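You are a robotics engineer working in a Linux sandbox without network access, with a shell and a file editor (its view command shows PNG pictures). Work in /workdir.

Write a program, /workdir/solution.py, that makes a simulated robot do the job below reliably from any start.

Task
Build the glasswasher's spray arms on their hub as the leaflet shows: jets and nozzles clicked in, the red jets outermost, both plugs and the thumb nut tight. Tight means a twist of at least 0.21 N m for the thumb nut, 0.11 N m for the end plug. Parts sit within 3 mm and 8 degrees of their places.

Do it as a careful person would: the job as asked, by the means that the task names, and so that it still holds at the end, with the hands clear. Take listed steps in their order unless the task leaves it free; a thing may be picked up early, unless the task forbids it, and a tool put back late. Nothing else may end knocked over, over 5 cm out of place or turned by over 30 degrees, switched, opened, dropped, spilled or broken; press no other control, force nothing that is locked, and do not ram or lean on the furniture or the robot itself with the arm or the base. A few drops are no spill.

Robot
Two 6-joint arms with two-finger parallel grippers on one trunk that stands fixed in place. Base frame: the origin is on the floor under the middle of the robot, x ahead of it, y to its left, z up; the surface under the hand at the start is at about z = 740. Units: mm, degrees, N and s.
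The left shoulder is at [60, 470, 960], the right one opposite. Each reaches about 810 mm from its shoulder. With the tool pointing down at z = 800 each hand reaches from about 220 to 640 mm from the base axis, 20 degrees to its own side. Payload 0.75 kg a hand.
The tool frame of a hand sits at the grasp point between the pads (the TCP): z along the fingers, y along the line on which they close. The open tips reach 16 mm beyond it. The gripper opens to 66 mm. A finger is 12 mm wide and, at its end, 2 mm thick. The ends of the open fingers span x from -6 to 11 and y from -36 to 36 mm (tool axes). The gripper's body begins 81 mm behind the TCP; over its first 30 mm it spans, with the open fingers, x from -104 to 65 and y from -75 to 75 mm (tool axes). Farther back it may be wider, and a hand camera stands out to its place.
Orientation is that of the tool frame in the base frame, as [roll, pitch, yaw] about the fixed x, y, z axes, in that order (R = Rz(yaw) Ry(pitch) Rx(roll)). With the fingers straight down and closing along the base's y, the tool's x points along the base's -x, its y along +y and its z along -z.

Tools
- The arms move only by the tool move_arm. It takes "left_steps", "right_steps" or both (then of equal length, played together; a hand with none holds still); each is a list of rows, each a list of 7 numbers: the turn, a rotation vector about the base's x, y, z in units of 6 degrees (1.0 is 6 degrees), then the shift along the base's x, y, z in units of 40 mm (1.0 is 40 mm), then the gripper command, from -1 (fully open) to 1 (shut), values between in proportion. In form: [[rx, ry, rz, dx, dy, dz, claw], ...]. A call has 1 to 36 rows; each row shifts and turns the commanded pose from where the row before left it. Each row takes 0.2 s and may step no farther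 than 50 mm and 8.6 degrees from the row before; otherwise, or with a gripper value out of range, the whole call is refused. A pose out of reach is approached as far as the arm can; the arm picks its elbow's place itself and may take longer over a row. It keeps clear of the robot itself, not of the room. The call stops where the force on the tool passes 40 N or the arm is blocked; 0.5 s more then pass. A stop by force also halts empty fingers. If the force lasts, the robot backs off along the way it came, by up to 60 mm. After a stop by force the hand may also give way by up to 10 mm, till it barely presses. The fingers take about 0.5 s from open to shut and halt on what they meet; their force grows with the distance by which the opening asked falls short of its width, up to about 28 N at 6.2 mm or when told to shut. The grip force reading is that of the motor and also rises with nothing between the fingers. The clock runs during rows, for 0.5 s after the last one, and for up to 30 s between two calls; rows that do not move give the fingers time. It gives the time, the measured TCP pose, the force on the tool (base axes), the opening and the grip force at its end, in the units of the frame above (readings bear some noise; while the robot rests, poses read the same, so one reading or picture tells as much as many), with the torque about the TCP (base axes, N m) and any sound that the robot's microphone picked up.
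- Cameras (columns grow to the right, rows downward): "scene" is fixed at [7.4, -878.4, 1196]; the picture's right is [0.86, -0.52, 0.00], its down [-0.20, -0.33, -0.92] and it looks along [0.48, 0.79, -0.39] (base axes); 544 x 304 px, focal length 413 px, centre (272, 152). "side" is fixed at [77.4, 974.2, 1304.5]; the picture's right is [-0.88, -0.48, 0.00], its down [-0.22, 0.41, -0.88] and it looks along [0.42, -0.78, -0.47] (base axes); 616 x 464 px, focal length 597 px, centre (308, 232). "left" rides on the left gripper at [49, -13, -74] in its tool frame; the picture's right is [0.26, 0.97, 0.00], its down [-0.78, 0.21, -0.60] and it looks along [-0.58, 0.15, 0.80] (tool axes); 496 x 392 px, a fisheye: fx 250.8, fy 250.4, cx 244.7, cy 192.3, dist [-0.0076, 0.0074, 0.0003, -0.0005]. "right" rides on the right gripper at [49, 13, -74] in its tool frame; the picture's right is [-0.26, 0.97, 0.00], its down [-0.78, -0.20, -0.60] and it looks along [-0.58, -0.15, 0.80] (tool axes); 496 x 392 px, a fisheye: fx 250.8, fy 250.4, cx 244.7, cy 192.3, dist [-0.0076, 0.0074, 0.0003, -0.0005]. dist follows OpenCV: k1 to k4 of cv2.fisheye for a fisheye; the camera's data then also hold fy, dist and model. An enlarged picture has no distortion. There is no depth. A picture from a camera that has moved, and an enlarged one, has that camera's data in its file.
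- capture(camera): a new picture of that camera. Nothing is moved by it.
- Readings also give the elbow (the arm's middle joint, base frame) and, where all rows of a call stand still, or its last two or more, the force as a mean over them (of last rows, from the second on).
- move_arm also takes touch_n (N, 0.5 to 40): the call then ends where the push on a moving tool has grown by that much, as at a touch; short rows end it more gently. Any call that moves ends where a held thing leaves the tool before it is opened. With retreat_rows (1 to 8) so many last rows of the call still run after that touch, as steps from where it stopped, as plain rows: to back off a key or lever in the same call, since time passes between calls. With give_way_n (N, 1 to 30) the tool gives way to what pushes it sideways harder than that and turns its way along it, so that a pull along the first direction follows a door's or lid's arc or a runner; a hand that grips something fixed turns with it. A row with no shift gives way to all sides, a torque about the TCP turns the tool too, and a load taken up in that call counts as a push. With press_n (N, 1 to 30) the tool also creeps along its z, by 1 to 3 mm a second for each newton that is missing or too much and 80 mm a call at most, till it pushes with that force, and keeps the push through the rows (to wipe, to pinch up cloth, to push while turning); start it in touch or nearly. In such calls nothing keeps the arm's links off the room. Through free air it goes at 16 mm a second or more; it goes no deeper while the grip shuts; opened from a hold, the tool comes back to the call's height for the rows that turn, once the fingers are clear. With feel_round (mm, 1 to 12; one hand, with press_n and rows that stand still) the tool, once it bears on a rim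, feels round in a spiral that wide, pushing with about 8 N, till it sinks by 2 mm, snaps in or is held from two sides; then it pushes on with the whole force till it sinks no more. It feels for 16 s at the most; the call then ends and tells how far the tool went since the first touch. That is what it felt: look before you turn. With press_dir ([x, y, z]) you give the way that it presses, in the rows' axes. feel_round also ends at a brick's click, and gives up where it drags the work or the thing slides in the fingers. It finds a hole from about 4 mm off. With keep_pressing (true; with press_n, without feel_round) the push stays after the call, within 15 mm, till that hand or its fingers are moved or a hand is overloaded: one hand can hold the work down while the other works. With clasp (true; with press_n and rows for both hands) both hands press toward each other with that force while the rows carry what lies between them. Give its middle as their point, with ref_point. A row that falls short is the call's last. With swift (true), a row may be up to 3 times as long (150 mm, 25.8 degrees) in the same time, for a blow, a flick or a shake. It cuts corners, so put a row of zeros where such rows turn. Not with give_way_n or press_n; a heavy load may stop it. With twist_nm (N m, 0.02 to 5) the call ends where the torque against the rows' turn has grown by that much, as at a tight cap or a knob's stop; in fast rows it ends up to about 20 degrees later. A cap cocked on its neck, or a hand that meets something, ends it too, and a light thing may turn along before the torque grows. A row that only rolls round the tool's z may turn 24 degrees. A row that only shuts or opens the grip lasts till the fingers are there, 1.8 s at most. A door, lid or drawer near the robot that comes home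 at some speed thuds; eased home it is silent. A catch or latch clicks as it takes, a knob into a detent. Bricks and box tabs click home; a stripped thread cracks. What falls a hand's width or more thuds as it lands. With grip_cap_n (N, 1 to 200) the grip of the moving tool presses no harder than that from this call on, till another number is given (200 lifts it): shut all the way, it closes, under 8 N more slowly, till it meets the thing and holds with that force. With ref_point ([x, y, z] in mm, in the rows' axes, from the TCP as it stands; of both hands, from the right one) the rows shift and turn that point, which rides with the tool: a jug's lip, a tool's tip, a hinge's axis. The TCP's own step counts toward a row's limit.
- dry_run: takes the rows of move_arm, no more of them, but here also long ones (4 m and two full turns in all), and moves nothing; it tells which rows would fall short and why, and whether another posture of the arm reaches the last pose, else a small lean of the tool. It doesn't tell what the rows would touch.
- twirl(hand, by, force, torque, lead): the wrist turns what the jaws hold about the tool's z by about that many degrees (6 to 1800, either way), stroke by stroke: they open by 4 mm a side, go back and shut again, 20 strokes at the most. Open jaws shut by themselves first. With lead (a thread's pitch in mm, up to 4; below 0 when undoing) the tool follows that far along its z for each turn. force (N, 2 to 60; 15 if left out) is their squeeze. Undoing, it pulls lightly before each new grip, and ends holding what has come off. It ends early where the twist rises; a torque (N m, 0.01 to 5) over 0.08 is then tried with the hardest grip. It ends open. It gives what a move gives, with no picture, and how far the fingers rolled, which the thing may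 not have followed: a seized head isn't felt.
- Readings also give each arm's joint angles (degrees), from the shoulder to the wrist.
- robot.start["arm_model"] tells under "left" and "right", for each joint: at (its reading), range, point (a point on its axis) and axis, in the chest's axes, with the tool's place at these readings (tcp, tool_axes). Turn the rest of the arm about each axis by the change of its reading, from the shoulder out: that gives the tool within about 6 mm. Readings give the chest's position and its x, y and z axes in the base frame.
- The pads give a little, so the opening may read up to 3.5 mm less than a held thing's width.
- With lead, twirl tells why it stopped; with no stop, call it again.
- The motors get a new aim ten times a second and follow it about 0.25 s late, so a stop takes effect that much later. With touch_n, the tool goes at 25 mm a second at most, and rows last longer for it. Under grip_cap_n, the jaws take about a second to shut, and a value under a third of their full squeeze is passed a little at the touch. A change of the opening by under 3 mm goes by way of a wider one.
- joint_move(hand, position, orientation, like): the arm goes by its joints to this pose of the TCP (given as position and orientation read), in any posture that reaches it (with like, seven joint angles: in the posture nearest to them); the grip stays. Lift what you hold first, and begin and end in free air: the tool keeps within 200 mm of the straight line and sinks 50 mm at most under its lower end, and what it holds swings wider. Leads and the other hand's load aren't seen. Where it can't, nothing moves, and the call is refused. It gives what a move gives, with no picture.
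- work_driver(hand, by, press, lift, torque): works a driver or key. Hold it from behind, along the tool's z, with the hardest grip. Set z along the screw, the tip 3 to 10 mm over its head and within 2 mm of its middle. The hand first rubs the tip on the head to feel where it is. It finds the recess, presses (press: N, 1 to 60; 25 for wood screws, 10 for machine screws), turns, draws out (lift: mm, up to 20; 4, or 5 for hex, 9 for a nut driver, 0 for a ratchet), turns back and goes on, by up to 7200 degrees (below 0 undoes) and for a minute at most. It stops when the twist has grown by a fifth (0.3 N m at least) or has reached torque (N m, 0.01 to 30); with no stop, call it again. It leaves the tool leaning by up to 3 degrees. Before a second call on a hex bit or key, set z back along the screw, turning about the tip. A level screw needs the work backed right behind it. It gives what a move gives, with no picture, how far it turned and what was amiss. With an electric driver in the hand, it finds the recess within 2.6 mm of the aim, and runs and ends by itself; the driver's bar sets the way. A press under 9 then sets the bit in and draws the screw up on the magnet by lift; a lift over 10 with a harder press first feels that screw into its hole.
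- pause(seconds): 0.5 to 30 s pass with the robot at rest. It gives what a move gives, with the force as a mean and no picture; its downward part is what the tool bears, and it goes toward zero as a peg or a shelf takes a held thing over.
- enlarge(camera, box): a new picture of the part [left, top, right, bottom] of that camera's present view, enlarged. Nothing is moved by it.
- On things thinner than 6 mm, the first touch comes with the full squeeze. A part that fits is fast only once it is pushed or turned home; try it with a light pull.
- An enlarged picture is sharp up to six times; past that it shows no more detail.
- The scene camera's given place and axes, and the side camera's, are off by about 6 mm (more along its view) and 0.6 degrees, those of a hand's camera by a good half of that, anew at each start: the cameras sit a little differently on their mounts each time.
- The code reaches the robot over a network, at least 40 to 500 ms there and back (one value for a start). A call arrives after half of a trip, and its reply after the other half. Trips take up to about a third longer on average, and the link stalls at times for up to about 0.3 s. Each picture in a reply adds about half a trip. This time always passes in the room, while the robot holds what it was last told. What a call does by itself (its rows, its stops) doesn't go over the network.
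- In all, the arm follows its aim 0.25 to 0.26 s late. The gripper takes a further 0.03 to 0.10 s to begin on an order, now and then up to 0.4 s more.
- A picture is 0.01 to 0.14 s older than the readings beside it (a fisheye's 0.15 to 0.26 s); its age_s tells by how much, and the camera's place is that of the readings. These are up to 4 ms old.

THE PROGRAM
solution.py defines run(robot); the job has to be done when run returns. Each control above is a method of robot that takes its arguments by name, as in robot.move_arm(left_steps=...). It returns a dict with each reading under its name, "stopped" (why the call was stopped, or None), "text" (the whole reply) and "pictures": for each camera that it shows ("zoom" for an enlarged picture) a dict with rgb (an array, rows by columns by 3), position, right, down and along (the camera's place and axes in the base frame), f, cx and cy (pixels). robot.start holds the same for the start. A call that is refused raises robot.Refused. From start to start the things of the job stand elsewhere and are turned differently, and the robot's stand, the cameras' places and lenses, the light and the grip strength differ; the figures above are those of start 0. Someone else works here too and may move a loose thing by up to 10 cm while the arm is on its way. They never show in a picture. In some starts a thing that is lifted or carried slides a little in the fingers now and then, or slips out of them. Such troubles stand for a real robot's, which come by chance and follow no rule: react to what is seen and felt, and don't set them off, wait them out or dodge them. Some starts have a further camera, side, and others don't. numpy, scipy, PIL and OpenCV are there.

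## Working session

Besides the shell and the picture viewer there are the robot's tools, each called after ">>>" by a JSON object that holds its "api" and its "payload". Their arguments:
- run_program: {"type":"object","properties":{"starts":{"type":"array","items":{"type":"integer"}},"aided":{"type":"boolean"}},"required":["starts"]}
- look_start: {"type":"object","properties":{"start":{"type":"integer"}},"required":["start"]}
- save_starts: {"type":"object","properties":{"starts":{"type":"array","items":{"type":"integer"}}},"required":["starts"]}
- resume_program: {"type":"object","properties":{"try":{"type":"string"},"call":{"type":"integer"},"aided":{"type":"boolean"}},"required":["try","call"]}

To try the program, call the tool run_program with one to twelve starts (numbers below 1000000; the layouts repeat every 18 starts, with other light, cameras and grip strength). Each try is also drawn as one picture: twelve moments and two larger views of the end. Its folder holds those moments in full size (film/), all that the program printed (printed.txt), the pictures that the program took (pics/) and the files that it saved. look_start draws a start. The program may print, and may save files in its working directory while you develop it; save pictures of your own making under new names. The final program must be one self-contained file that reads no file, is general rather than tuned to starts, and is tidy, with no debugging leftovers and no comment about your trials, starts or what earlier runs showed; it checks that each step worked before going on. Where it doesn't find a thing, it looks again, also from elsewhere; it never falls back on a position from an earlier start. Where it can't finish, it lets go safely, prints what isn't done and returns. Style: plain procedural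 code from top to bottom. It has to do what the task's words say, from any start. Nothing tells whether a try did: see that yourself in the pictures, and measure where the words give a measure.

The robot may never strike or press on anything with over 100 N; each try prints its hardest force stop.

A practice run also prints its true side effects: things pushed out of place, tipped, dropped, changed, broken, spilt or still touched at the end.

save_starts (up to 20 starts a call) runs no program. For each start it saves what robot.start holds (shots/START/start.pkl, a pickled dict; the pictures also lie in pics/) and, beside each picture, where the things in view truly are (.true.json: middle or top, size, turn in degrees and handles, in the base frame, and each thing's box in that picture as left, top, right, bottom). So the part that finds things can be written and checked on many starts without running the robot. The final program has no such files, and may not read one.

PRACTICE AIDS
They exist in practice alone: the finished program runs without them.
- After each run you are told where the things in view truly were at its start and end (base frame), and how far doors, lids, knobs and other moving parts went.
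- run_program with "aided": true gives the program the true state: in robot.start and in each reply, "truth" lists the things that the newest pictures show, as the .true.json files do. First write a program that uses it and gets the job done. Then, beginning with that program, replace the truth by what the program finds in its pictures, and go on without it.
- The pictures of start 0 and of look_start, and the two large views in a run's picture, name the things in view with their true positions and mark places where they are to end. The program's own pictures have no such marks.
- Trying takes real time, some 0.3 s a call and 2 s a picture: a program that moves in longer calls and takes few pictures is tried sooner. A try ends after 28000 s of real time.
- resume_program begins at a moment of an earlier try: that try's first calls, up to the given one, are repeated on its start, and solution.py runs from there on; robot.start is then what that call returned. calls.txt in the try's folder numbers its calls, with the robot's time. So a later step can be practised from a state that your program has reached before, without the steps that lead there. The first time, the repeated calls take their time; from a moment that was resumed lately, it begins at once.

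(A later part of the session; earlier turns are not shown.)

```bash
cd /workdir; cat dev/src/j_see.py
```

```text
# ---------------------------------------------------------------- looking over the table

SURVEY = [(330, 520, 990, 5, -20), (440, 570, 970, 25, -20), (530, 480, 970, -10, -20), (560, 330, 970, -50, -5),
          (330, 330, 1000, -20, -15), (320, 150, 1000, -35, 0), (470, 170, 980, -55, 12), (540, 230, 960, -30, 42),
          (560, 230, 960, -135, -8), (400, 260, 980, 50, 8), (480, 400, 970, 130, -10)]


def sweep(shift):
    """Pictures from both hands over the whole table; the right hand mirrors the left, some poses ahead of it."""
    views = []
    for index in range(len(SURVEY)):
        moves = []
        for hand, ahead in zip(world.hands, (0, 5)):
            x, y, z, yaw, lean = SURVEY[(index + ahead) % len(SURVEY)] + np.array(shift)
            hand.opening, hand.bias = 66.0, np.zeros(6)
            moves.append((hand, [joints_of(hand, np.array([x, hand.side * y, z]), tool_axes(hand.side * yaw, lean))]))
        follow(moves, rest=2)
        views += [take_view(hand) for hand in world.hands]
    return views


def follow_carriers(measured=None):
    """Sets the fitted parts, but for one that was just measured, where they rest; the arms keep their turn."""
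    for step, part in sorted(world.fitted.items()):
        seat = seat_of(step)
        play = 0 if part.shape.round else np.clip(bearing(part.axes[:, 0] @ seat.axes), -ARM_PLAY, ARM_PLAY)
        if part is not measured:
            part.place, part.axes = seat.place + part.proud * seat.axes[:, 2], seat.axes @ about(2, play)


def survey():
    """Finds the fixtures and all loose parts; while one is missing, it looks again from other places."""
    wanted, views = [kind for step, (kind, *_) in enumerate(STEPS) if step not in world.fitted], []
    log("SURVEY")  #DBG
    for shift in ((0, 0, 0, 0, 0), (-25, 35, 15, -15, 0), (-10, -30, 10, 15, 5)):
        for hand in world.hands if world.hub else ():
            park(hand)
        views += sweep(shift)
        if world.hub is None:
            world.leaflet = find_leaflet(calibrate(views))
            world.room = [new_thing("ground", [0, 0, TABLE]), new_thing("crossbar", [60, 0, TABLE]), world.leaflet]
            balance_colours(views)
        maps = top_views(views)
        hub = find_fixtures(views, maps)
        if hub and world.hub:
            move_to(world.hub, hub)
            follow_carriers()
        world.hub = world.hub or hub
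        if world.hub:
            world.loose = find_parts(views, maps, wanted)
            if len(world.loose) == len(wanted):
                return
    if world.hub is None:
        raise RuntimeError("the hub or a tray was not found")


# ---------------------------------------------------------------- looking closely

def look(hand, point, size):
    """An enlarged picture of about so many mm round a point."""
    place, axes = camera_pose(hand, *true_pose(hand))
    half = np.clip(hand.lens.focal[0] * size / norm(point - place) / 2, 42, 150)
    middle = np.clip(to_pixels(hand.lens, (point - place) @ axes), half, hand.lens.size - half)
    return take_view(hand, np.r_[middle - half, middle + half].round())


def on_plane(view, pixels, height):
    lines = rays(view, pixels)
    return view.place + lines * (height - view.place[2]) / np.minimum(lines[..., 2:], -0.05)


def silhouette(part, view):
    """The area that a small part covers in the picture, at a quarter of its size."""
    mask = np.zeros(view.lens.size[::-1] // 4, np.uint8)
    rings = [project(view, part.place + np.c_[circle(radius, count=16), np.full(16, height)] @ part.axes.T)
             for radius, height in part.shape.profile if radius]
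    for pair in zip(rings[:-1], rings[1:]):
        cv2.fillConvexPoly(mask, cv2.convexHull(np.clip(4 * np.vstack(pair) - 6, -1e5, 1e5).astype(np.int32)), 1, shift=4)
    return mask


def colour_patch(part, view):
    """The patch of the part's colour next to where it is expected, and the pixels whose colour can be trusted."""
    size = tuple(view.lens.size // 4)
    pixels = grid(np.arange(size[1]), np.arange(size[0]))[:, ::-1].reshape(size[::-1] + (2,)) * 4 + 1.5
    middle, trusted = project(view, middle_of(part)), cv2.resize(usable(view), size, interpolation=cv2.INTER_AREA) == 255
    if part.shape.hue is None:
        return Record(share=0 * trusted, trusted=0 * trusted, middle=middle, area=1)
    for other in obstacles(part):
        if other.shape.hue == part.shape.hue and norm(other.place - part.place) < 90:
            trusted &= cv2.dilate(silhouette(other, view), np.ones((5, 5))) == 0
        if part.shape.hue == "black" and other.kind in ("mat tray", "rack", "hub"):
            trusted &= plan_distance(other, on_plane(view, pixels, TABLE + 9)) > 8
    share = colour_share(view.hand, cv2.resize(view.rgb, size, interpolation=cv2.INTER_AREA), part.shape.hue) * trusted
    scale, area = view.lens.focal[0] / norm(part.place - view.place), silhouette(part, view).sum() + 1
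    for _ in range(5):
        near = share * (norm(pixels - middle) < scale * (np.hypot(part.shape.spread, part.shape.middle) + 4))
        middle = ((near[..., None] * pixels).sum((0, 1)) + 0.1 * area * middle) / (near.sum() + 0.1 * area)
    return Record(share=near, trusted=trusted, middle=middle, area=area)


def overlap(part, view, patch):
    """How well the part's silhouette and the patch agree; 0.8 where the colours tell nothing."""
    mask = silhouette(part, view) * patch.trusted
    return (((mask * patch.share).sum() + 0.08 * patch.area) / (np.maximum(mask, patch.share).sum() + 0.1 * patch.area))


def resting_pose(part, view, patch, axes):
    """The part with these axes, resting on the floor where the patch is."""
    radii, heights = np.transpose(part.shape.profile)
    lowest = ((heights - part.shape.middle) * axes[2, 2] - radii * norm(axes[:2, 2])).min()
    floor = part.place[2] if is_aloft(part) else floor_height(middle_of(part), world.trays + [world.hub])
    level, pixel = floor - lowest, patch.middle
    for _ in range(2):
        pose = posed(part, on_plane(view, pixel, level) - part.shape.middle * axes[:, 2], axes)
        cells = np.argwhere(silhouette(pose, view) * patch.trusted)
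        pixel = pixel + (patch.middle - cells.mean(0)[::-1] * 4 - 1.5 if len(cells) > 0.3 * patch.area else 0)
    return pose


def identify(part, view):
    """The pose of a small part in a picture: as expected, or else leaning, lying or upside down."""
    patch, others = colour_patch(part, view), [thing for thing in world.fitted.values() if thing is not part]

    def tried(pose, tilt, tries):
        result = fit(pose, [view], [2.5, 2.5, 2, tilt, tilt, 0], pose.axes, others, tries=tries)
        result.overlap = overlap(result, view, patch)
        result.score = result.support + result.overlap + 0.05 * (result.axes[2, 2] > 0.99)
        return result

    best = tried(part, 4, 400)
    if best.support < 0.55 or best.overlap < 0.78:
        poses = [resting_pose(part, view, patch, about(2, yaw) @ about(1, tilt)) for tilt in range(0, 181, 18)
                 for yaw in np.linspace(0, 360, int(20 * np.sin(np.radians(tilt)) + 1.5), endpoint=False)]
        likely = sorted(poses, key=lambda pose: -overlap(pose, view, patch))[:6]
        plain = [poses[0], poses[-1]] + [pose for pose in poses if abs(pose.axes[2, 2]) < 0.1][::2]
        plain += [posed(part, part.place, about(2, yaw) @ about(1, 16)) for yaw in range(0, 360, 45) if is_aloft(part)]
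        rough = sorted([tried(pose, 10, 120) for pose in likely + plain], key=lambda pose: -pose.score)
        best = max([best] + [tried(pose, 5, 300) for pose in rough[:3]], key=lambda pose: pose.score)
    if best.axes[2, 2] < 0 and part.kind in ("bearing ring", "spacer sleeve", "thrust washer"):
        best.place, best.axes = best.place + part.shape.height * best.axes[:, 2], best.axes @ about(0, 180)
    inner = silhouette(best, view) * patch.trusted
    filled = ((inner * patch.share).sum() + 0.08 * patch.area) / (inner.sum() + 0.1 * patch.area)
    return best if best.overlap > 0.55 or filled > 0.75 and best.support > 0.5 else Record(**{**vars(best), "support": 0.0})


def unspun(thing, axes):
    """A round thing turned about its own axis so that it comes nearest to these axes."""
    between = thing.axes.T @ axes
    spin = np.degrees(np.arctan2(between[1, 0] - between[0, 1], between[0, 0] + between[1, 1]))
    return posed(thing, thing.place, thing.axes @ about(2, spin * thing.shape.round))


def inspect(hand, thing, doubt=1.0):
    """Measures a loose thing from where the hand is; False if it isn't there."""
    if thing.shape.small:
        result = identify(thing, look(hand, middle_of(thing), 35 + 4 * thing.shape.spread))
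    else:
        views, others = [look(hand, middle_of(thing), 300)], list(world.fitted.values())
        tilt = 0.3 if thing is world.hub else 1.0
        spread = np.array([3, 3, 2, tilt, tilt, 0 if thing.shape.round else 1.5 * doubt])
        result = fit(thing, views, spread, others=others)
        if result.support < 0.45 or doubt > 1:
            wider = fit(thing, views, spread * [3, 3, 2, 3, 3, 2], others=others, tries=1500)
            result = max(result, fit(wider, views, np.minimum(spread, 2), others=others), key=lambda pose: pose.support)
    log("  inspect", thing.kind, "v", len(DBG.views) - 1, result.place, "d", result.place - thing.place, "tilt", tilt_of(result.axes[:, 2]), "sup", result.support, getattr(result, "overlap", ""))  #DBG
    if result.support > 0.33:
        move_to(thing, unspun(result, thing.axes))
    return result.support > 0.33


def see_held(hand):
    """Measures how the part sits in the fingers."""
    part, (place, axes) = held_pose(hand), true_pose(hand)
    views, others = [look(hand, middle_of(part), min(4.5 * part.shape.spread, 250))], list(world.fitted.values())
    result = fit(part, views, [2, 0.7, 2, 1, 5, 1], axes, others)
    if result.support < 0.45:
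        wider = fit(part, views, [5, 0.8, 5, 2, 18, 2], axes, others, tries=1200)
        result = max(result, wider, key=lambda pose: pose.support)
    log("  held", "v", len(DBG.views) - 1, axes.T @ (result.place - part.place), axes.T @ turn_of(result.axes @ part.axes.T), "sup", result.support)  #DBG
    if result.support > 0.3:
        note_hold(hand, result, place, axes)


def see_carrier(hand, step, others, pushed=False):
    """Measures the hub or arm that the step's part goes on; False if it isn't where it was.

    An arm lies level unless it is pushed, and the hub is where its middle is.
    """
    if not pushed:
        follow_carriers()
    carrier, under = carrier_of(step), STEPS[step][1]
    riders = [seat_of(other) for other in world.done if other != step and STEPS[other][1] == under is not None]
    others = others + [world.hub] * (under is not None) + [
        thing for other, thing in world.fitted.items() if thing is not carrier and not (thing.shape.stem and other in world.done)]
    if under is None:
        views = [look(hand, carrier.place + 135 * UP, 80), look(hand, carrier.place + 10 * UP, 400)]
        spread = np.array([2, 2, 1.5, 0.3, 0.3, 0.7])
    else:
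        views = [look(hand, seat_of(step).place + 10 * UP, 130), look(hand, middle_of(carrier), 400)]
        spread = np.array([1.2, 1.2, 1.5, 1.0, 1.6, 2] if pushed else [2, 2, 1.5, 0.6, 0.5, 2.5])
    result = fit(carrier, views, spread, carrier.axes, others, riders)
    if result.support < 0.4 and result.count >= 60:
        wider = fit(carrier, views, spread * [4, 4, 1, 1.5, 1.5, 2.5], carrier.axes, others, riders, 1200)
        result = wider if wider.support > result.support + 0.12 else result
    log("  carrier", "v", len(DBG.views) - 2, result.place, "d", result.place - carrier.place, turn_of(result.axes @ carrier.axes.T), "sup", result.support, result.count)  #DBG
    if result.support > 0.25:
        move_to(carrier, result)
        if under is not None:
            seat = seat_of(under)
            play = bearing(carrier.axes[:, 0] @ seat.axes)
            world.hub.place = world.hub.place + (carrier.place - seat.place) * [1, 1, 0]
            world.hub.axes = about(2, play - np.clip(play, -ARM_PLAY, ARM_PLAY)) @ world.hub.axes
        follow_carriers(carrier)
    return result.support > 0.25 or result.count < 60
```

```bash
cd /workdir; sed -n 1,290p dev/src/k_do.py
```

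```text
# ---------------------------------------------------------------- taking and leaving parts

def approach(leg):
    """Hovers over the leg's thing and measures it; False if the plan has to be made anew."""
    hand, thing = leg.hand, leg.part

    def target():
        return handle_of(thing) if leg.slides else thing

    def cost():
        return grip_costs(hand, target(), leg.grip[None], obstacles(thing))[0]

    planned, expected = posed(thing, thing.place, thing.axes), cost()
    place, axes = grip_pose(target(), leg.grip)
    hand.opening = min(66, thing.shape.spread * 2 + 30)
    if not travel(hand, place - (HOVER + 25 * (thing is world.hub)) * axes[:, 2], axes):
        back_off(hand)
        survey()
        return False
    if not inspect(hand, thing) and not (back_off(hand, 30) and inspect(hand, thing)):
        world.missed.append(planned)
        survey()
        return False
    shift = norm(planned.place - thing.place)
    return (shift < 2.5 or shift < 12 and cost() < expected + 1.5) and angle_between(planned.axes[:, 2], thing.axes[:, 2]) < 10


def reach_in(hand, thing, grip, gap=GAP):
    """Brings the open fingers round a thing, first to just before it; False if they don't get there."""
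    place, axes = grip_pose(thing, grip)
    hand.span = grip_width(thing, grip)
    hand.opening = min(66, hand.span + 2 * gap) if hand.span else 0
    before = np.clip(thing.shape.band[1] - (place + axes @ FINGERTIP - thing.place) @ thing.axes[:, 2], 8, 16) + 6
    return settle(hand, place - before * axes[:, 2], axes, 1.8, 3) and settle(hand, place, axes, 1.4, 2)


def grasp(hand, thing, grip, gap=GAP):
    """Shuts the fingers on a thing; if they don't hold it alone and squarely, they let go and back off."""
    if reach_in(hand, thing, grip, gap):
        set_jaws(hand, 0)
        log("  grip", reading(hand, "opening"), reading(hand, "gripper_force"))  #DBG
        if is_gripped(hand):
            return True
        set_jaws(hand, hand.span + 2 * gap)
    hand.failures.append(grip_pose(thing, grip))
    back_off(hand)
    return False


def take_hold(hand, part, grip):
    """Notes the part as held; the fingers have centred and squared it."""
    place, axes = grip_pose(part, grip)
    miss = axes.T @ (true_pose(hand)[0] - place) * [1, 0, 1]
    place, axes = grip_pose(part, np.r_[grip[:3], 90 * round(grip[3] / 90)])
    note_hold(hand, part, place + axes @ miss, axes)
    hand.held, part.turned = part, 0.0


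def is_lost(hand, step=None):
    """Whether the part has left the fingers; if so, it is looked for, first at the step's seat if that is near."""
    if reading(hand, "opening") > hand.span / 2:
        return False
    log("LOST", hand.held.kind, true_pose(hand)[0])  #DBG
    part, near = hand.held, step is not None and norm(seat_offset(step, held_pose(hand))) < 45
    hand.held = None
    call("pause", seconds=2)
    back_off(hand, 25)
    if near:
        move_to(part, seat_of(step))
    else:
        survey()
    return True


def let_go(hand):
    part = hand.held
    relax(hand)
    move_to(part, held_pose(hand))
    set_jaws(hand, hand.span + 2 * GAP)
    hand.held = None
    back_off(hand)


def best_release(hand, goal, rise):
    """The cost and the axes of the best way to turn the held part at its goal; a thread needs room to be started."""
    turns = goal.axes @ about(2, np.arange(0, 360, 6 if goal.shape.round else 180))
    costs = pose_costs(hand, *tool_for(hand, goal.place, turns), hand.span + 6, obstacles(hand.held), rise)
    if goal.kind in TWIST and is_aloft(goal):
        costs = costs + np.mean([np.minimum(np.roll(costs, steps), 12) for steps in range(12)], 0)
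    return costs.min(), turns[costs.argmin()]


def bring_over(hand, goal, height):
    """Carries the held part to so far above its goal and looks how it sits; returns its axes there, or None."""
    for _ in range(2):
        cost, axes = best_release(hand, goal, 15)
        if cost > 40:
            return None
        place, tool = tool_for(hand, goal.place + height * goal.axes[:, 2] * (goal.axes[2, 2] > 0.5)
                               + height * UP * (goal.axes[2, 2] <= 0.5), axes)
        if not travel(hand, place, tool) or not is_gripped(hand):
            return None
        see_held(hand)
        if norm(turn_of(held_pose(hand).axes @ axes.T)) < 8:
            break
    return axes


def put_down(hand, goal):
    """Sets the held part on the table; False if it is still in the hand."""
    part, axes = hand.held, bring_over(hand, goal, 22)
    if axes is not None and settle(hand, *tool_for(hand, goal.place + 5 * UP, axes), 2, 2):
        glide(hand, *tool_for(hand, goal.place - 2 * UP, axes), 4)
        if not is_lost(hand):
            let_go(hand)
            if not inspect(hand, part):
                survey()
        return True
    return is_lost(hand)


def set_aside(hand):
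    """Puts the held part down wherever its grip allows."""
    part = hand.held
    move_to(part, held_pose(hand))
    poses = waiting_poses(part, keep_out(world.hub.place) + [other for other in world.loose if other is not part], [hand])
    if part.shape.round:
        poses += lying_poses(poses[:2])
    costs = [toll + 5 * (pose.axes[2, 2] < 0.5) + best_release(hand, pose, 15)[0] for toll, pose in poses]
    if not any(put_down(hand, poses[index][1]) for index in np.argsort(costs)[:3]):
        raise RuntimeError(f"no place was found for the {part.kind}")


def slide(leg):
    """Draws the hub by its boss, or a flat part under the fingertips, over the table."""
    hand, thing, shift = leg.hand, leg.part, (leg.goal.place - leg.part.place) * [1, 1, 0]
    if thing is world.hub:
        force, ready = 12 * unit(shift), grasp(hand, handle_of(thing), leg.grip, 7)
    else:
        force, ready = 1.5 * unit(shift) - 4 * UP, reach_in(hand, handle_of(thing), leg.grip) or not back_off(hand)
        ready = ready and glide(hand, true_pose(hand)[0] - 3 * UP, true_pose(hand)[1], 4, force=force * UP)
    if not ready:
        return
    (start, axes), origin, count = true_pose(hand), thing.place, int(norm(shift) / 30) + 1
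    for index in range(1, count + 5):
        target = start + shift * min(1, index / count)
        if not glide(hand, target, axes, 9, force=force):
            break
        thing.place = origin + (true_pose(hand)[0] - start) * [1, 1, 0]
        miss = (true_pose(hand)[0] - target) * [1, 1, 0]
        if index >= count and miss @ unit(shift) > -5:
            break
        if thing is world.hub:
            force = force - 0.4 * miss
            force *= min(1, 22 / norm(force))
    relax(hand)
    if thing is world.hub:
        set_jaws(hand, 54)
    back_off(hand, HOVER + 25)
    set_jaws(hand, 66)
    if not inspect(hand, thing, 6):
        survey()


# ---------------------------------------------------------------- fitting parts

CLICKING = ("red jet", "blue jet", "nozzle")
TWIST = {"end plug": 0.11, "thumb nut": 0.21}  # N m
THREAD = {"end plug": 4.5, "thumb nut": 8.0}  # mm that are screwed down
MOST_TURN = 3600  # degrees within which a part that is on its thread gets tight


def has_clicked():
    """Whether a jet or nozzle was heard to click home in this try, and none to pop out since."""
    return world.heard.rfind("snap") > world.heard.rfind("pop")


def heights_of(step):
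    """How far above its seat a part is clear of its carrier, and how far above it the two first fit closely."""
    kind, _, (_, _, height), _ = STEPS[step]
    if SHAPES[kind].stem:
        return SHAPES[kind].stem, SHAPES[kind].stem
    return 152 - height, (54 if height < 54 else 130 if height < 130 else 152) - height


def seat_offset(step, part):
    seat = seat_of(step)
    return (part.place - seat.place) @ seat.axes


def is_at_seat(part, step):
    return norm(seat_offset(step, part)) < 16


def over_seat(hand, step, aim, offset, spin=0.0):
    """The tool's pose that holds the part at this offset from its aim: a shift on its seat and a turn about it."""
    seat = seat_of(step)
    return tool_for(hand, seat.place + (aim.shift + offset) @ seat.axes.T, seat.axes @ about(2, aim.yaw + spin))


def lower(hand, step, aim, height, push, wiggle=False):
    """Pushes the held part toward a height over its seat, if asked in a small circle.

    Returns the height that it gets to, or infinity if the hand meets hard resistance.
    """
    gap = seat_offset(step, held_pose(hand))[2] - height
    offsets = np.linspace([0, 0, height + gap], [0, 0, height], int(abs(gap) / 15) + 2)[1:]
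    if wiggle:
        offsets = height * UP + np.r_[[1.6] * 12, 0][:, None] * heading(np.arange(13) * 45)
    waypoints = joints_of(hand, *over_seat(hand, step, aim, offsets))
    moved = follow([(hand, waypoints)], 1.5 if wiggle else 12 if gap > 20 else 4, force=-push * UP)
    log("    at", height, push, "wiggle" * wiggle, seat_offset(step, held_pose(hand)), world.heard.strip(), np.array(reading(hand, "force")))  #DBG
    return seat_offset(step, held_pose(hand))[2] if moved and reading(hand, "force")[2] < 18 + push else np.inf


def has_entered(hand, step):
    """Looks whether the held part stands upright and well inside its hole or on its stud."""
    see_held(hand)
    see_carrier(hand, step, [held_pose(hand)], pushed=True)
    part = held_pose(hand)
    tilt = angle_between(part.axes[:, 2], seat_of(step).axes[:, 2])
    log("    entered?", seat_offset(step, part), "tilt", tilt)  #DBG
    depth, most_tilt = (1.8, 10) if part.kind in CLICKING else (3.3, 7)
    return seat_offset(step, part)[2] < heights_of(step)[1] - depth and tilt < most_tilt


def sinks(hand, step, aim, height, enough, pushes):
    """Lowers the held part toward a height, with one push after the other, till it is low enough or blocked."""
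    for push in pushes:
        reached = lower(hand, step, aim, height - (push > 0), push, wiggle=push == 3)
        if reached < enough or np.isinf(reached):
            break
    return reached < enough


def slip_over(hand, step, aim):
    """Lets the held part down the spindle: first over the place where the two fit closely, then home."""
    entry = heights_of(step)[1]
    return sinks(hand, step, aim, entry - 9, entry - 3, (0, 2, 3)) and sinks(hand, step, aim, 0, 2.2, (0, 2, 3, 7))


def click_in(hand, step, aim):
    """Pushes the held part into its hole till it clicks; the arm tilts under the push, so it is measured anew."""
    for push, wiggle in ((0, False), (3, False), (3, True), (6, False), (8, False), (11, False)):
        blocked = push > 3 and not has_entered(hand, step) or np.isinf(lower(hand, step, aim, 0, push, wiggle))
        if blocked or has_clicked():
            return has_clicked()
    return has_entered(hand, step)


def start_thread(hand, step, aim):
    """Sets the held part on its thread and gives it a first part of a turn, so that it stands by itself."""
    if np.isinf(lower(hand, step, aim, 3, 0)) or np.isinf(lower(hand, step, aim, 3, 1.5)):
        return False
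    if not any(np.isfinite(lower(hand, step, aim, 3, push, True)) and has_entered(hand, step) for push in (1.5, 3)):
        return False
    places, axes = over_seat(hand, step, aim, seat_offset(step, held_pose(hand)) * UP, -np.arange(0, 91, 10))
    costs = pose_costs(hand, places, axes, hand.span + 6, obstacles(hand.held), 5)
    count = max(1, np.argmax(np.r_[costs > 10, True]))
    log("    thread start", 10 * count - 10)  #DBG
    follow([(hand, joints_of(hand, places[:count], axes[:count]))], 30, force=-1.0 * UP, twist_nm=0.15)
    return True


def is_seated(hand, step, part):
    """Looks whether the part sits upright on its carrier, and notes how far it stands proud."""
    see_carrier(hand, step, [part])
    seat = seat_of(step)
    guess = unspun(posed(part, seat.place + part.proud * seat.axes[:, 2], seat.axes), part.axes) if part.shape.round else part
    views, others = [look(hand, middle_of(guess), min(35 + 4 * part.shape.spread, 300))], [world.hub, *world.fitted.values()]
    for spread in ([1.2, 1.2, 2.5, 2, 2, 0], [3, 3, 3, 7, 7, 0]) if part.shape.small else ([2, 2, 2, 1, 1, 2 * (not part.shape.round)],):
        result = fit(guess, views, spread, seat.axes, others, tries=int(200 * spread[0]) + 200)
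        if result.support > 0.5:
            break
    offset, tilt = seat_offset(step, result), angle_between(result.axes[:, 2], seat.axes[:, 2])
    log("  seated?", step, "v", len(DBG.views) - 1, offset, "tilt", tilt, "sup", result.support)  #DBG
    aside, highest = (6, heights_of(step)[1] + 1.5) if part.kind in TWIST else (3.5, heights_of(step)[1] - 2 if part.shape.stem else 3.5)
    if result.support < 0.35 or norm(offset[:2]) > aside or tilt > 7 or not -6 < offset[2] < highest:
        return False
    move_to(part, result)
    part.proud = np.clip(offset[2], 0, THREAD.get(part.kind, 3))
    return True


def list_as_fitted(step, part):
    world.loose = [other for other in world.loose if other is not part]
    part.axes = part.axes @ about(2, 180 * (part.axes[:, 0] @ seat_of(step).axes[:, 0] < 0))
    world.fitted[step] = part
```

```bash
cd /workdir; sed -n 290,560p dev/src/k_do.py; cat dev/y1.py dev/final.py; cat dev/src/dbg.py
```

```text
def note_fit(hand, step, part):
    """Lists the part as fitted if it sits on its carrier, else as loose; True if it sits there.

    A part that was just heard to click does; one that went round and round without getting tight doesn't.
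    """
    world.loose = [other for other in world.loose if other is not part] + [part]
    world.fitted.pop(step, None)
    if part.turned < MOST_TURN and is_seated(hand, step, part) or part.kind in CLICKING and has_clicked():
        list_as_fitted(step, part)
    return step in world.fitted


def has_slid(hand, hold):
    """Whether the part has moved far in the fingers since it sat in them like this."""
    middles = [place + hand.held.shape.middle * axes[:, 2] for place, axes in (hold, hand.hold)]
    return norm(middles[0] - middles[1]) > 6 or angle_between(hold[1][:, 2], hand.hold[1][:, 2]) > 14


def fit_on(hand, step):
    """Puts the held part on its carrier; if it won't go on, it is set aside for a new try.

    The camera judges distance worst, so further tries aim nearer to it and farther from it.
    """
    part, (clear, entry) = hand.held, heights_of(step)
    put_in = start_thread if part.kind in TWIST else click_in if part.kind in CLICKING else slip_over
    axes, hold = bring_over(hand, seat_of(step), clear + 14), hand.hold
    for nearer in (0, 2, -2, 4, -4) if axes is not None else ():
        if not see_carrier(hand, step, [held_pose(hand)]):
            set_aside(hand)
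            return survey()
        seat = seat_of(step)
        yaw, sight = bearing(axes[:, 0] @ seat.axes), (camera_pose(hand, *true_pose(hand))[0] - seat.place) @ seat.axes
        aim = Record(yaw=yaw if part.shape.round else 180 * round(yaw / 180), shift=nearer * unit(sight * [1, 1, 0]))
        if not settle(hand, *over_seat(hand, step, aim, (entry + 4) * UP), 0.7, 7):
            break
        if put_in(hand, step, aim) and is_gripped(hand):
            let_go(hand)
            part.proud = THREAD.get(part.kind, 0.0)
            return note_fit(hand, step, part)
        log("RETRY", step)  #DBG
        if not is_gripped(hand) or not glide(hand, *over_seat(hand, step, aim, (clear + 14) * UP), rest=1):
            break
        see_held(hand)
        if not is_gripped(hand) or has_slid(hand, hold):
            break
    hand.failures += [] if axes is None else [tool_for(hand, seat_of(step).place, axes)]
    if not is_lost(hand, step):
        set_aside(hand)


def lift(hand, part, step):
    """Raises the gripped part; False if it is lost, or if it proves to be screwed in and is left there."""
    (place, axes), screwed = true_pose(hand), step is not None and part.kind in TWIST and is_at_seat(part, step)
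    on_spindle = norm((part.place - world.hub.place)[:2]) < 12 and not screwed
    rise = world.hub.place[2] + 166 - part.place[2] if on_spindle else 15
    glide(hand, place + rise * UP - (0 if on_spindle or is_aloft(part) else 12) * axes[:, 2], axes, 15)
    if is_lost(hand, step):
        return False
    if screwed and has_entered(hand, step):
        glide(hand, place, axes)
        let_go(hand)
        list_as_fitted(step, part)
    return hand.held is not None


def carry_out(leg, step=None):
    """Does one leg: a slide, a move to a waiting place, or, with a step, the fitting of its part."""
    hand, part = leg.hand, leg.part
    log("LEG", step, part.kind, part.place, hand.name, leg.grip, "slide" if leg.slides else "", "to", leg.goal.place, "cost", leg.cost)  #DBG
    if not approach(leg):
        return
    if leg.slides:
        return slide(leg)
    if step is not None and is_at_seat(part, step) and note_fit(hand, step, part) or not grasp(hand, part, leg.grip):
        return
    take_hold(hand, part, leg.grip)
    if not lift(hand, part, step):
        return
    if step is not None:
        fit_on(hand, step)
    elif not put_down(hand, leg.goal):
        set_aside(hand)


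def press_home(step):
    """Presses a jet or nozzle that was not heard to click with the shut fingertips; True once it is down."""
    part = world.fitted[step]
    choice = best_grips(handle_of(part), obstacles(part))
    best = np.unravel_index(choice.costs.argmin(), choice.costs.shape)
    hand, grip = world.hands[best[0]], choice.grips[best]
    place, axes = grip_pose(handle_of(part), grip)
    log("PRESS", step, hand.name, grip, choice.costs[best])  #DBG
    hand.opening = 50
    if not (travel(hand, place - HOVER * axes[:, 2], axes) and note_fit(hand, step, part)):
        return False
    pressed = reach_in(hand, handle_of(part), grip)
    place, axes = grip_pose(handle_of(part), grip)
    for push in (2, 6, 10, 15, 19):
        pressed = pressed and (has_clicked() or glide(hand, place - 4.5 * UP, axes, 4, force=-push * UP, rest=2))
    pressed = pressed and reading(hand, "force")[2] > 7
    hand.failures.append((place, axes))
    relax(hand)
    back_off(hand)
    set_jaws(hand, 50)
    return note_fit(hand, step, part) and (has_clicked() or pressed and part.proud < 2.5)


# ---------------------------------------------------------------- screwing

def plan_strokes(part, things):
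    """The hand, and the grips from first to last, of the best clockwise stroke about the part's axis."""
    best, azimuths = (np.inf, None, None), np.arange(360, -150, -10)
    for hand in world.hands:
        for lean in np.arange(0, 46, 5):
            options = grid([lean], [0], azimuths, [0])
            costs = grip_costs(hand, part, options, things, 5) + (lean / 30) ** 2
            for count in (16, 13, 10, 7, 5):
                worst = np.lib.stride_tricks.sliding_window_view(costs, count).max(1) + 24 / (count - 1)
                best = min(best, (worst.min(), hand, options[worst.argmin():][:count]), key=lambda option: option[0])
    log("  strokes", best[0], best[1] and best[1].name, best[1] and best[2][[0, -1]].ravel())  #DBG
    return best[1:]


def wrist_twist(hand):
    """The clockwise twist that the fingers exert about the upright, from the wrist's last joint."""
    axis = true_pose(hand)[1][:, 2]
    return np.dot(reading(hand, "moment"), read_pose(hand)[1][:, 2]) / axis[2]


def swing(hand, part, grip, azimuth, speed, **options):
    """Turns the tool about the part's axis from its present azimuth to another one."""
    now = azimuth + wrap(bearing(true_pose(hand)[1][:, 1]) - 90 - azimuth)
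    arc = grid(grip[:1], grip[1:2], np.linspace(now, azimuth, int(abs(now - azimuth) / 10) + 2)[1:], [0])
    return follow([(hand, joints_of(hand, *grip_pose(part, arc)))], speed, **options)


def proves_tight(hand, part, grip, needed):
    """Turns on in small steps till the wrist's twist is well over what is needed, or stays over it as the pads slip."""
    twists = []
    for step in range(1, 10):
        if not swing(hand, part, grip, grip[2] - 5 * step, 30) or not is_gripped(hand):
            return False
        twists.append(wrist_twist(hand))
        log("    twist", wrist_twist(hand), np.array(reading(hand, "force")))  #DBG
        if twists[-1] > 1.25 * needed + 0.12:
            return True
    return np.median(twists) > needed + 0.05


def turn_down(hand, part, stroke):
    """Turns a part that stands between the open fingers, stroke by stroke; True once it is tight."""
    first, needed, resisted = stroke[0], TWIST[part.kind], False
    pressed = posed(part, part.place - 1.5 * UP, part.axes)
    while part.turned < MOST_TURN:
        part.turned += first[2] - stroke[-1, 2]
        set_jaws(hand, 0)
        if not is_gripped(hand):
            break
        tight = resisted and proves_tight(hand, pressed, first, needed)
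        resisted = not resisted and not (swing(hand, pressed, first, stroke[-1, 2], 45, twist_nm=needed + 0.08)
                                         and wrist_twist(hand) < needed)
        log("  stroke", resisted, tight, wrist_twist(hand), wrap(bearing(true_pose(hand)[1][:, 1]) - 90 - first[2]), reading(hand, "opening"), true_pose(hand)[0] - part.place, np.array(reading(hand, "force")))  #DBG
        if not is_gripped(hand):
            break
        relax(hand)
        set_jaws(hand, part.shape.width + 12)
        if tight or not swing(hand, part, first, first[2], 45):
            return tight
    return False


def tighten(step):
    """Screws a plug or the nut down; True once it is tight and on its seat."""
    part = world.fitted[step]
    hand, stroke = plan_strokes(posed(part, part.place, np.eye(3)), obstacles(part))
    if hand is None:
        return False
    place, axes = grip_pose(posed(part, part.place, np.eye(3)), stroke[0])
    hand.opening = part.shape.width + 24
    if not travel(hand, place - HOVER * axes[:, 2], axes) or not note_fit(hand, step, part):
        return False
    upright = posed(part, part.place - 0.3 * part.proud * UP, np.eye(3))
    tight = reach_in(hand, upright, stroke[0], 6) and turn_down(hand, upright, stroke)
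    set_jaws(hand, part.shape.width + 12)
    back_off(hand)
    part.proud, part.turned = (0.0, 0.0) if tight else (part.proud / 2, upright.turned)
    hand.failures += [] if tight else [(place, axes)]
    return note_fit(hand, step, part) and tight


# ---------------------------------------------------------------- the job

def prepare_site():
    """Clears a place where the hands reach all of the work, and draws the hub there."""
    for slides_left in range(4, -1, -1):
        site = choose_site() if slides_left else world.hub.place
        for _ in range(30):
            areas = keep_out(site)
            leg = min([NO_WAY] + [plan_way(part, None, areas) for part in in_the_way(areas)], key=lambda option: option.cost)
            if leg.goal is None:
                break
            carry_out(leg)
        if norm(site - world.hub.place) < 8:
            return
        leg = plan_hub_slide(site)
        if leg.goal is not None:
            carry_out(leg)


def bring(step):
    """Does the next leg that brings a part for the step toward its seat."""
    seat = seat_of(step)
    if not loose_for(step):
        world.loose.append(seat_of(step))
    areas = keep_out(world.hub.place) if seat.shape.round else []
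    parts = [part for part in loose_for(step) if is_at_seat(part, step)] or loose_for(step)
    leg = min([NO_WAY] + [plan_way(part, seat, areas) for part in parts], key=lambda option: option.cost)
    if leg.goal is None:
        survey()
    else:
        carry_out(leg, step if leg.goal is seat else None)


def make_fast(step):
    """Screws down or presses home a part that sits on its carrier; True once it is fast."""
    if STEPS[step][0] in TWIST:
        return tighten(step)
    return STEPS[step][0] not in CLICKING or has_clicked() or press_home(step)


def work_on(step):
    """One try at a step; True once it is done."""
    for hand in world.hands:
        if hand.held and not is_lost(hand):
            set_aside(hand)
    if step not in world.fitted:
        bring(step)
    return step in world.fitted and make_fast(step)


def build():
    """Works on the first open step till none is left; a part that is heard to pop out opens its step again."""
    tries = [0] * len(STEPS)
    while len(world.done) < len(STEPS):
        step, world.heard = min(set(range(len(STEPS))) - world.done), ""
        tries[step] += 1
        if tries[step] > 24:
            raise RuntimeError(f"the {STEPS[step][0]} could not be fitted")
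        try:
            if work_on(step):
                world.fitted[step].proud = 0.0
                world.done.add(step)
        except world.robot.Refused:
            log("REFUSED", traceback.format_exc()[-600:])  #DBG
            for hand in world.hands:
                anchor(hand)
        if "pop" in world.heard:
            world.done -= {other for other in world.done if STEPS[other][0] in CLICKING}
        for hand in world.hands if step in world.done else ():
            hand.failures = []
        if step in world.done: checkpoint(step)  #DBG

def main(robot):
    if not restore(robot):
        set_up(robot); world.next=-1
        for hand in world.hands: anchor(hand)
        if CACHED: cached_survey(start_no()%18)
        else: survey()
        checkpoint('survey')
    if world.next<0: prepare_site(); world.next=0; checkpoint('site')
    build()
    for hand in world.hands: park(hand)
    print('ALL DONE'); log('ALL DONE')
CACHED=False
def run(robot): guarded(main,robot)


def stand_down(hand):
    """Sets down what the hand still holds and takes the hand clear of the work."""
    try:
        if hand.held:
            set_aside(hand)
        park(hand)
    except (RuntimeError, world.robot.Refused) as trouble:
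        print(f"The {hand.name} hand could not be cleared: {trouble}")


def run(robot):
    set_up(robot)
    try:
        for hand in world.hands:
            anchor(hand)
        survey()
        prepare_site()
        build()
    except (RuntimeError, robot.Refused) as trouble:
        print(f"Stopped: {trouble}")
    for hand in world.hands if world.hub else ():
        stand_down(hand)
    left_over = [kind for step, (kind, *_) in enumerate(STEPS) if step not in world.done]
    print("Not done: " + ", ".join(left_over) if left_over else "The spray arms are built.")
import pickle, time, traceback, os
np.set_printoptions(precision=1, suppress=True, linewidth=200)
DBG = Record(views=[], file=None, truth={}, on=True, t0=time.time())
def log(*a):
    if not DBG.on: return
    if DBG.file is None: DBG.file = open('log.txt', 'w')
    a = [round(float(x), 2) if isinstance(x, (float, np.floating)) else x for x in a]
    print('%6.1f' % world.reading.get('time', 0), *a, file=DBG.file, flush=True)
def plain(x):
    return x
def debug_view(view, reply):
    view.number = len(DBG.views)
    d = {k: v for k, v in vars(view).items() if k not in ('hand', 'rgb')}
    d.update(hand=view.hand.name, truth=reply.get('truth'), time=world.reading['time'], held=getattr(view.hand.held, 'kind', None))
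    DBG.views.append(d); os.makedirs('views',exist_ok=True); cv2.imwrite(f'views/{view.number}.png',view.rgb)
def debug_save():
    hands = [{k: v for k, v in vars(h).items() if k in ('name', 'side', 'shoulder', 'offset', 'given_mount', 'mount', 'lens')} for h in world.hands]
    pickle.dump(dict(views=DBG.views, hands=hands, extra=getattr(DBG, 'extra', None)), open('log.pkl', 'wb'))
def guarded(fn, robot):
    try: fn(robot)
    except Exception:
        log(traceback.format_exc()); print(traceback.format_exc()[-400:])
    finally:
        log('cpu', time.process_time(), 'MB', __import__('resource').getrusage(0).ru_maxrss//1024, 'wall', time.time() - DBG.t0); debug_save()


TRUE_NAME={'hub':'spray arm hub','blue jet':'wash jet','red jet':'drive jet','nozzle':'rinse nozzle'}
def gauge(things,T):
    "rigid 2D map from truth to my frame, and the residuals"
    A=[];B=[];N=[]
    for t in T:
        c=[p for p in things if TRUE_NAME.get(p.kind,p.kind)==t['name']]
        if not c: N.append(t['name']+' MISSING'); continue
        mid=lambda p:p.place+p.shape.height/2*p.axes[:,2]
        p=min(c,key=lambda p:norm(mid(p)-t['centre']))
        if norm(mid(p)-t['centre'])>30: N.append(t['name']+' WRONG'); continue
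        A.append(t['centre']);B.append(mid(p))
    A=np.array(A,float);B=np.array(B); a=A.mean(0);b=B.mean(0); z=((B-b)[:,0]+1j*(B-b)[:,1])@((A-a)[:,0]-1j*(A-a)[:,1]); R=about(2,np.degrees(np.angle(z)))
    return R,b-R@a,B-b-(A-a)@R.T,N
def start_no(): return int(os.getcwd().split('_start')[-1].split('/')[0].split('_')[0])
def cached_survey(s):
    set_calibration(np.load(f'/workdir/runs/sv{s}/cal.npy'),[])
    L=pickle.load(open(f'/workdir/runs/sv{s}/things.pkl','rb')); T=[new_thing(*a) for a in L]
    world.trays,world.room,world.table,world.hub,world.loose=T[:3],T[3:6],T[6],T[7],T[8:]; world.leaflet=T[5]; world.fitted={}
    for h,g in zip(world.hands,np.load(f'/workdir/runs/sv{s}/grey.npy')): h.grey=g
DBG.calls=0
def debug_fit(f,views,others):
    for v in views:
        if getattr(v,'number',None) is not None and v.number<len(DBG.views): DBG.views[v.number].setdefault('drawn',[]).append(np.vstack([visible_edges(t,v,f+list(others))[1] for t in f]).astype(np.float32))
def debug_call(name,args,reply):
    DBG.calls+=1
    if reply.get('truth'): DBG.truth=reply['truth']
    odd={k:v for k,v in reply.items() if not k.startswith(('left','right','chest')) and 'times;' not in k and 'so far' not in k and k not in('stopped','text','time','pictures','truth')}
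    if reply['stopped'] or odd: log('      ',name,reply['stopped'] or '',odd or '')
def checkpoint(tag):
    log('CHECKPOINT',tag,'call',DBG.calls)
    d={k:v for k,v in vars(world).items() if k not in('robot',)}; d['reading']={k:v for k,v in world.reading.items() if k!='pictures'}
    pickle.dump((d,DBG.calls),open(f'cp_{tag}.pkl','wb'))
def restore(robot):
    "dev/resume.txt names a checkpoint"
    if robot.start['time']<.01: return False
    d,DBG.calls=pickle.load(open('/workdir/runs/'+open('/workdir/dev/resume.txt').read().strip(),'rb')); vars(world).update(d); world.robot=robot
    for t in world.loose+list(world.fitted.values())+[world.hub]: t.shape=SHAPES[t.kind]; t.proud=getattr(t,"proud",0.); t.turned=getattr(t,"turned",0.)
    world.done=d.get('done',set(range(world.next))); world.missed=d.get('missed',[])
    for h in world.hands: h.bias=getattr(h,'bias',np.zeros(6)); h.span=getattr(h,'span',0.); h.failures=getattr(h,'failures',[])
    return True
DBG.extra=[]
def debug_lag(hand,reply,options):
    if not options and not reply['stopped']: DBG.extra.append(dict(hand=hand.name,cmd=hand.command.copy(),q=joints_of(hand,*read_pose(hand)),F=reading(hand,'force'),M=reading(hand,'moment'),t=reply['time'],held=getattr(hand.held,'kind',None),bias=hand.bias.copy()))
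```

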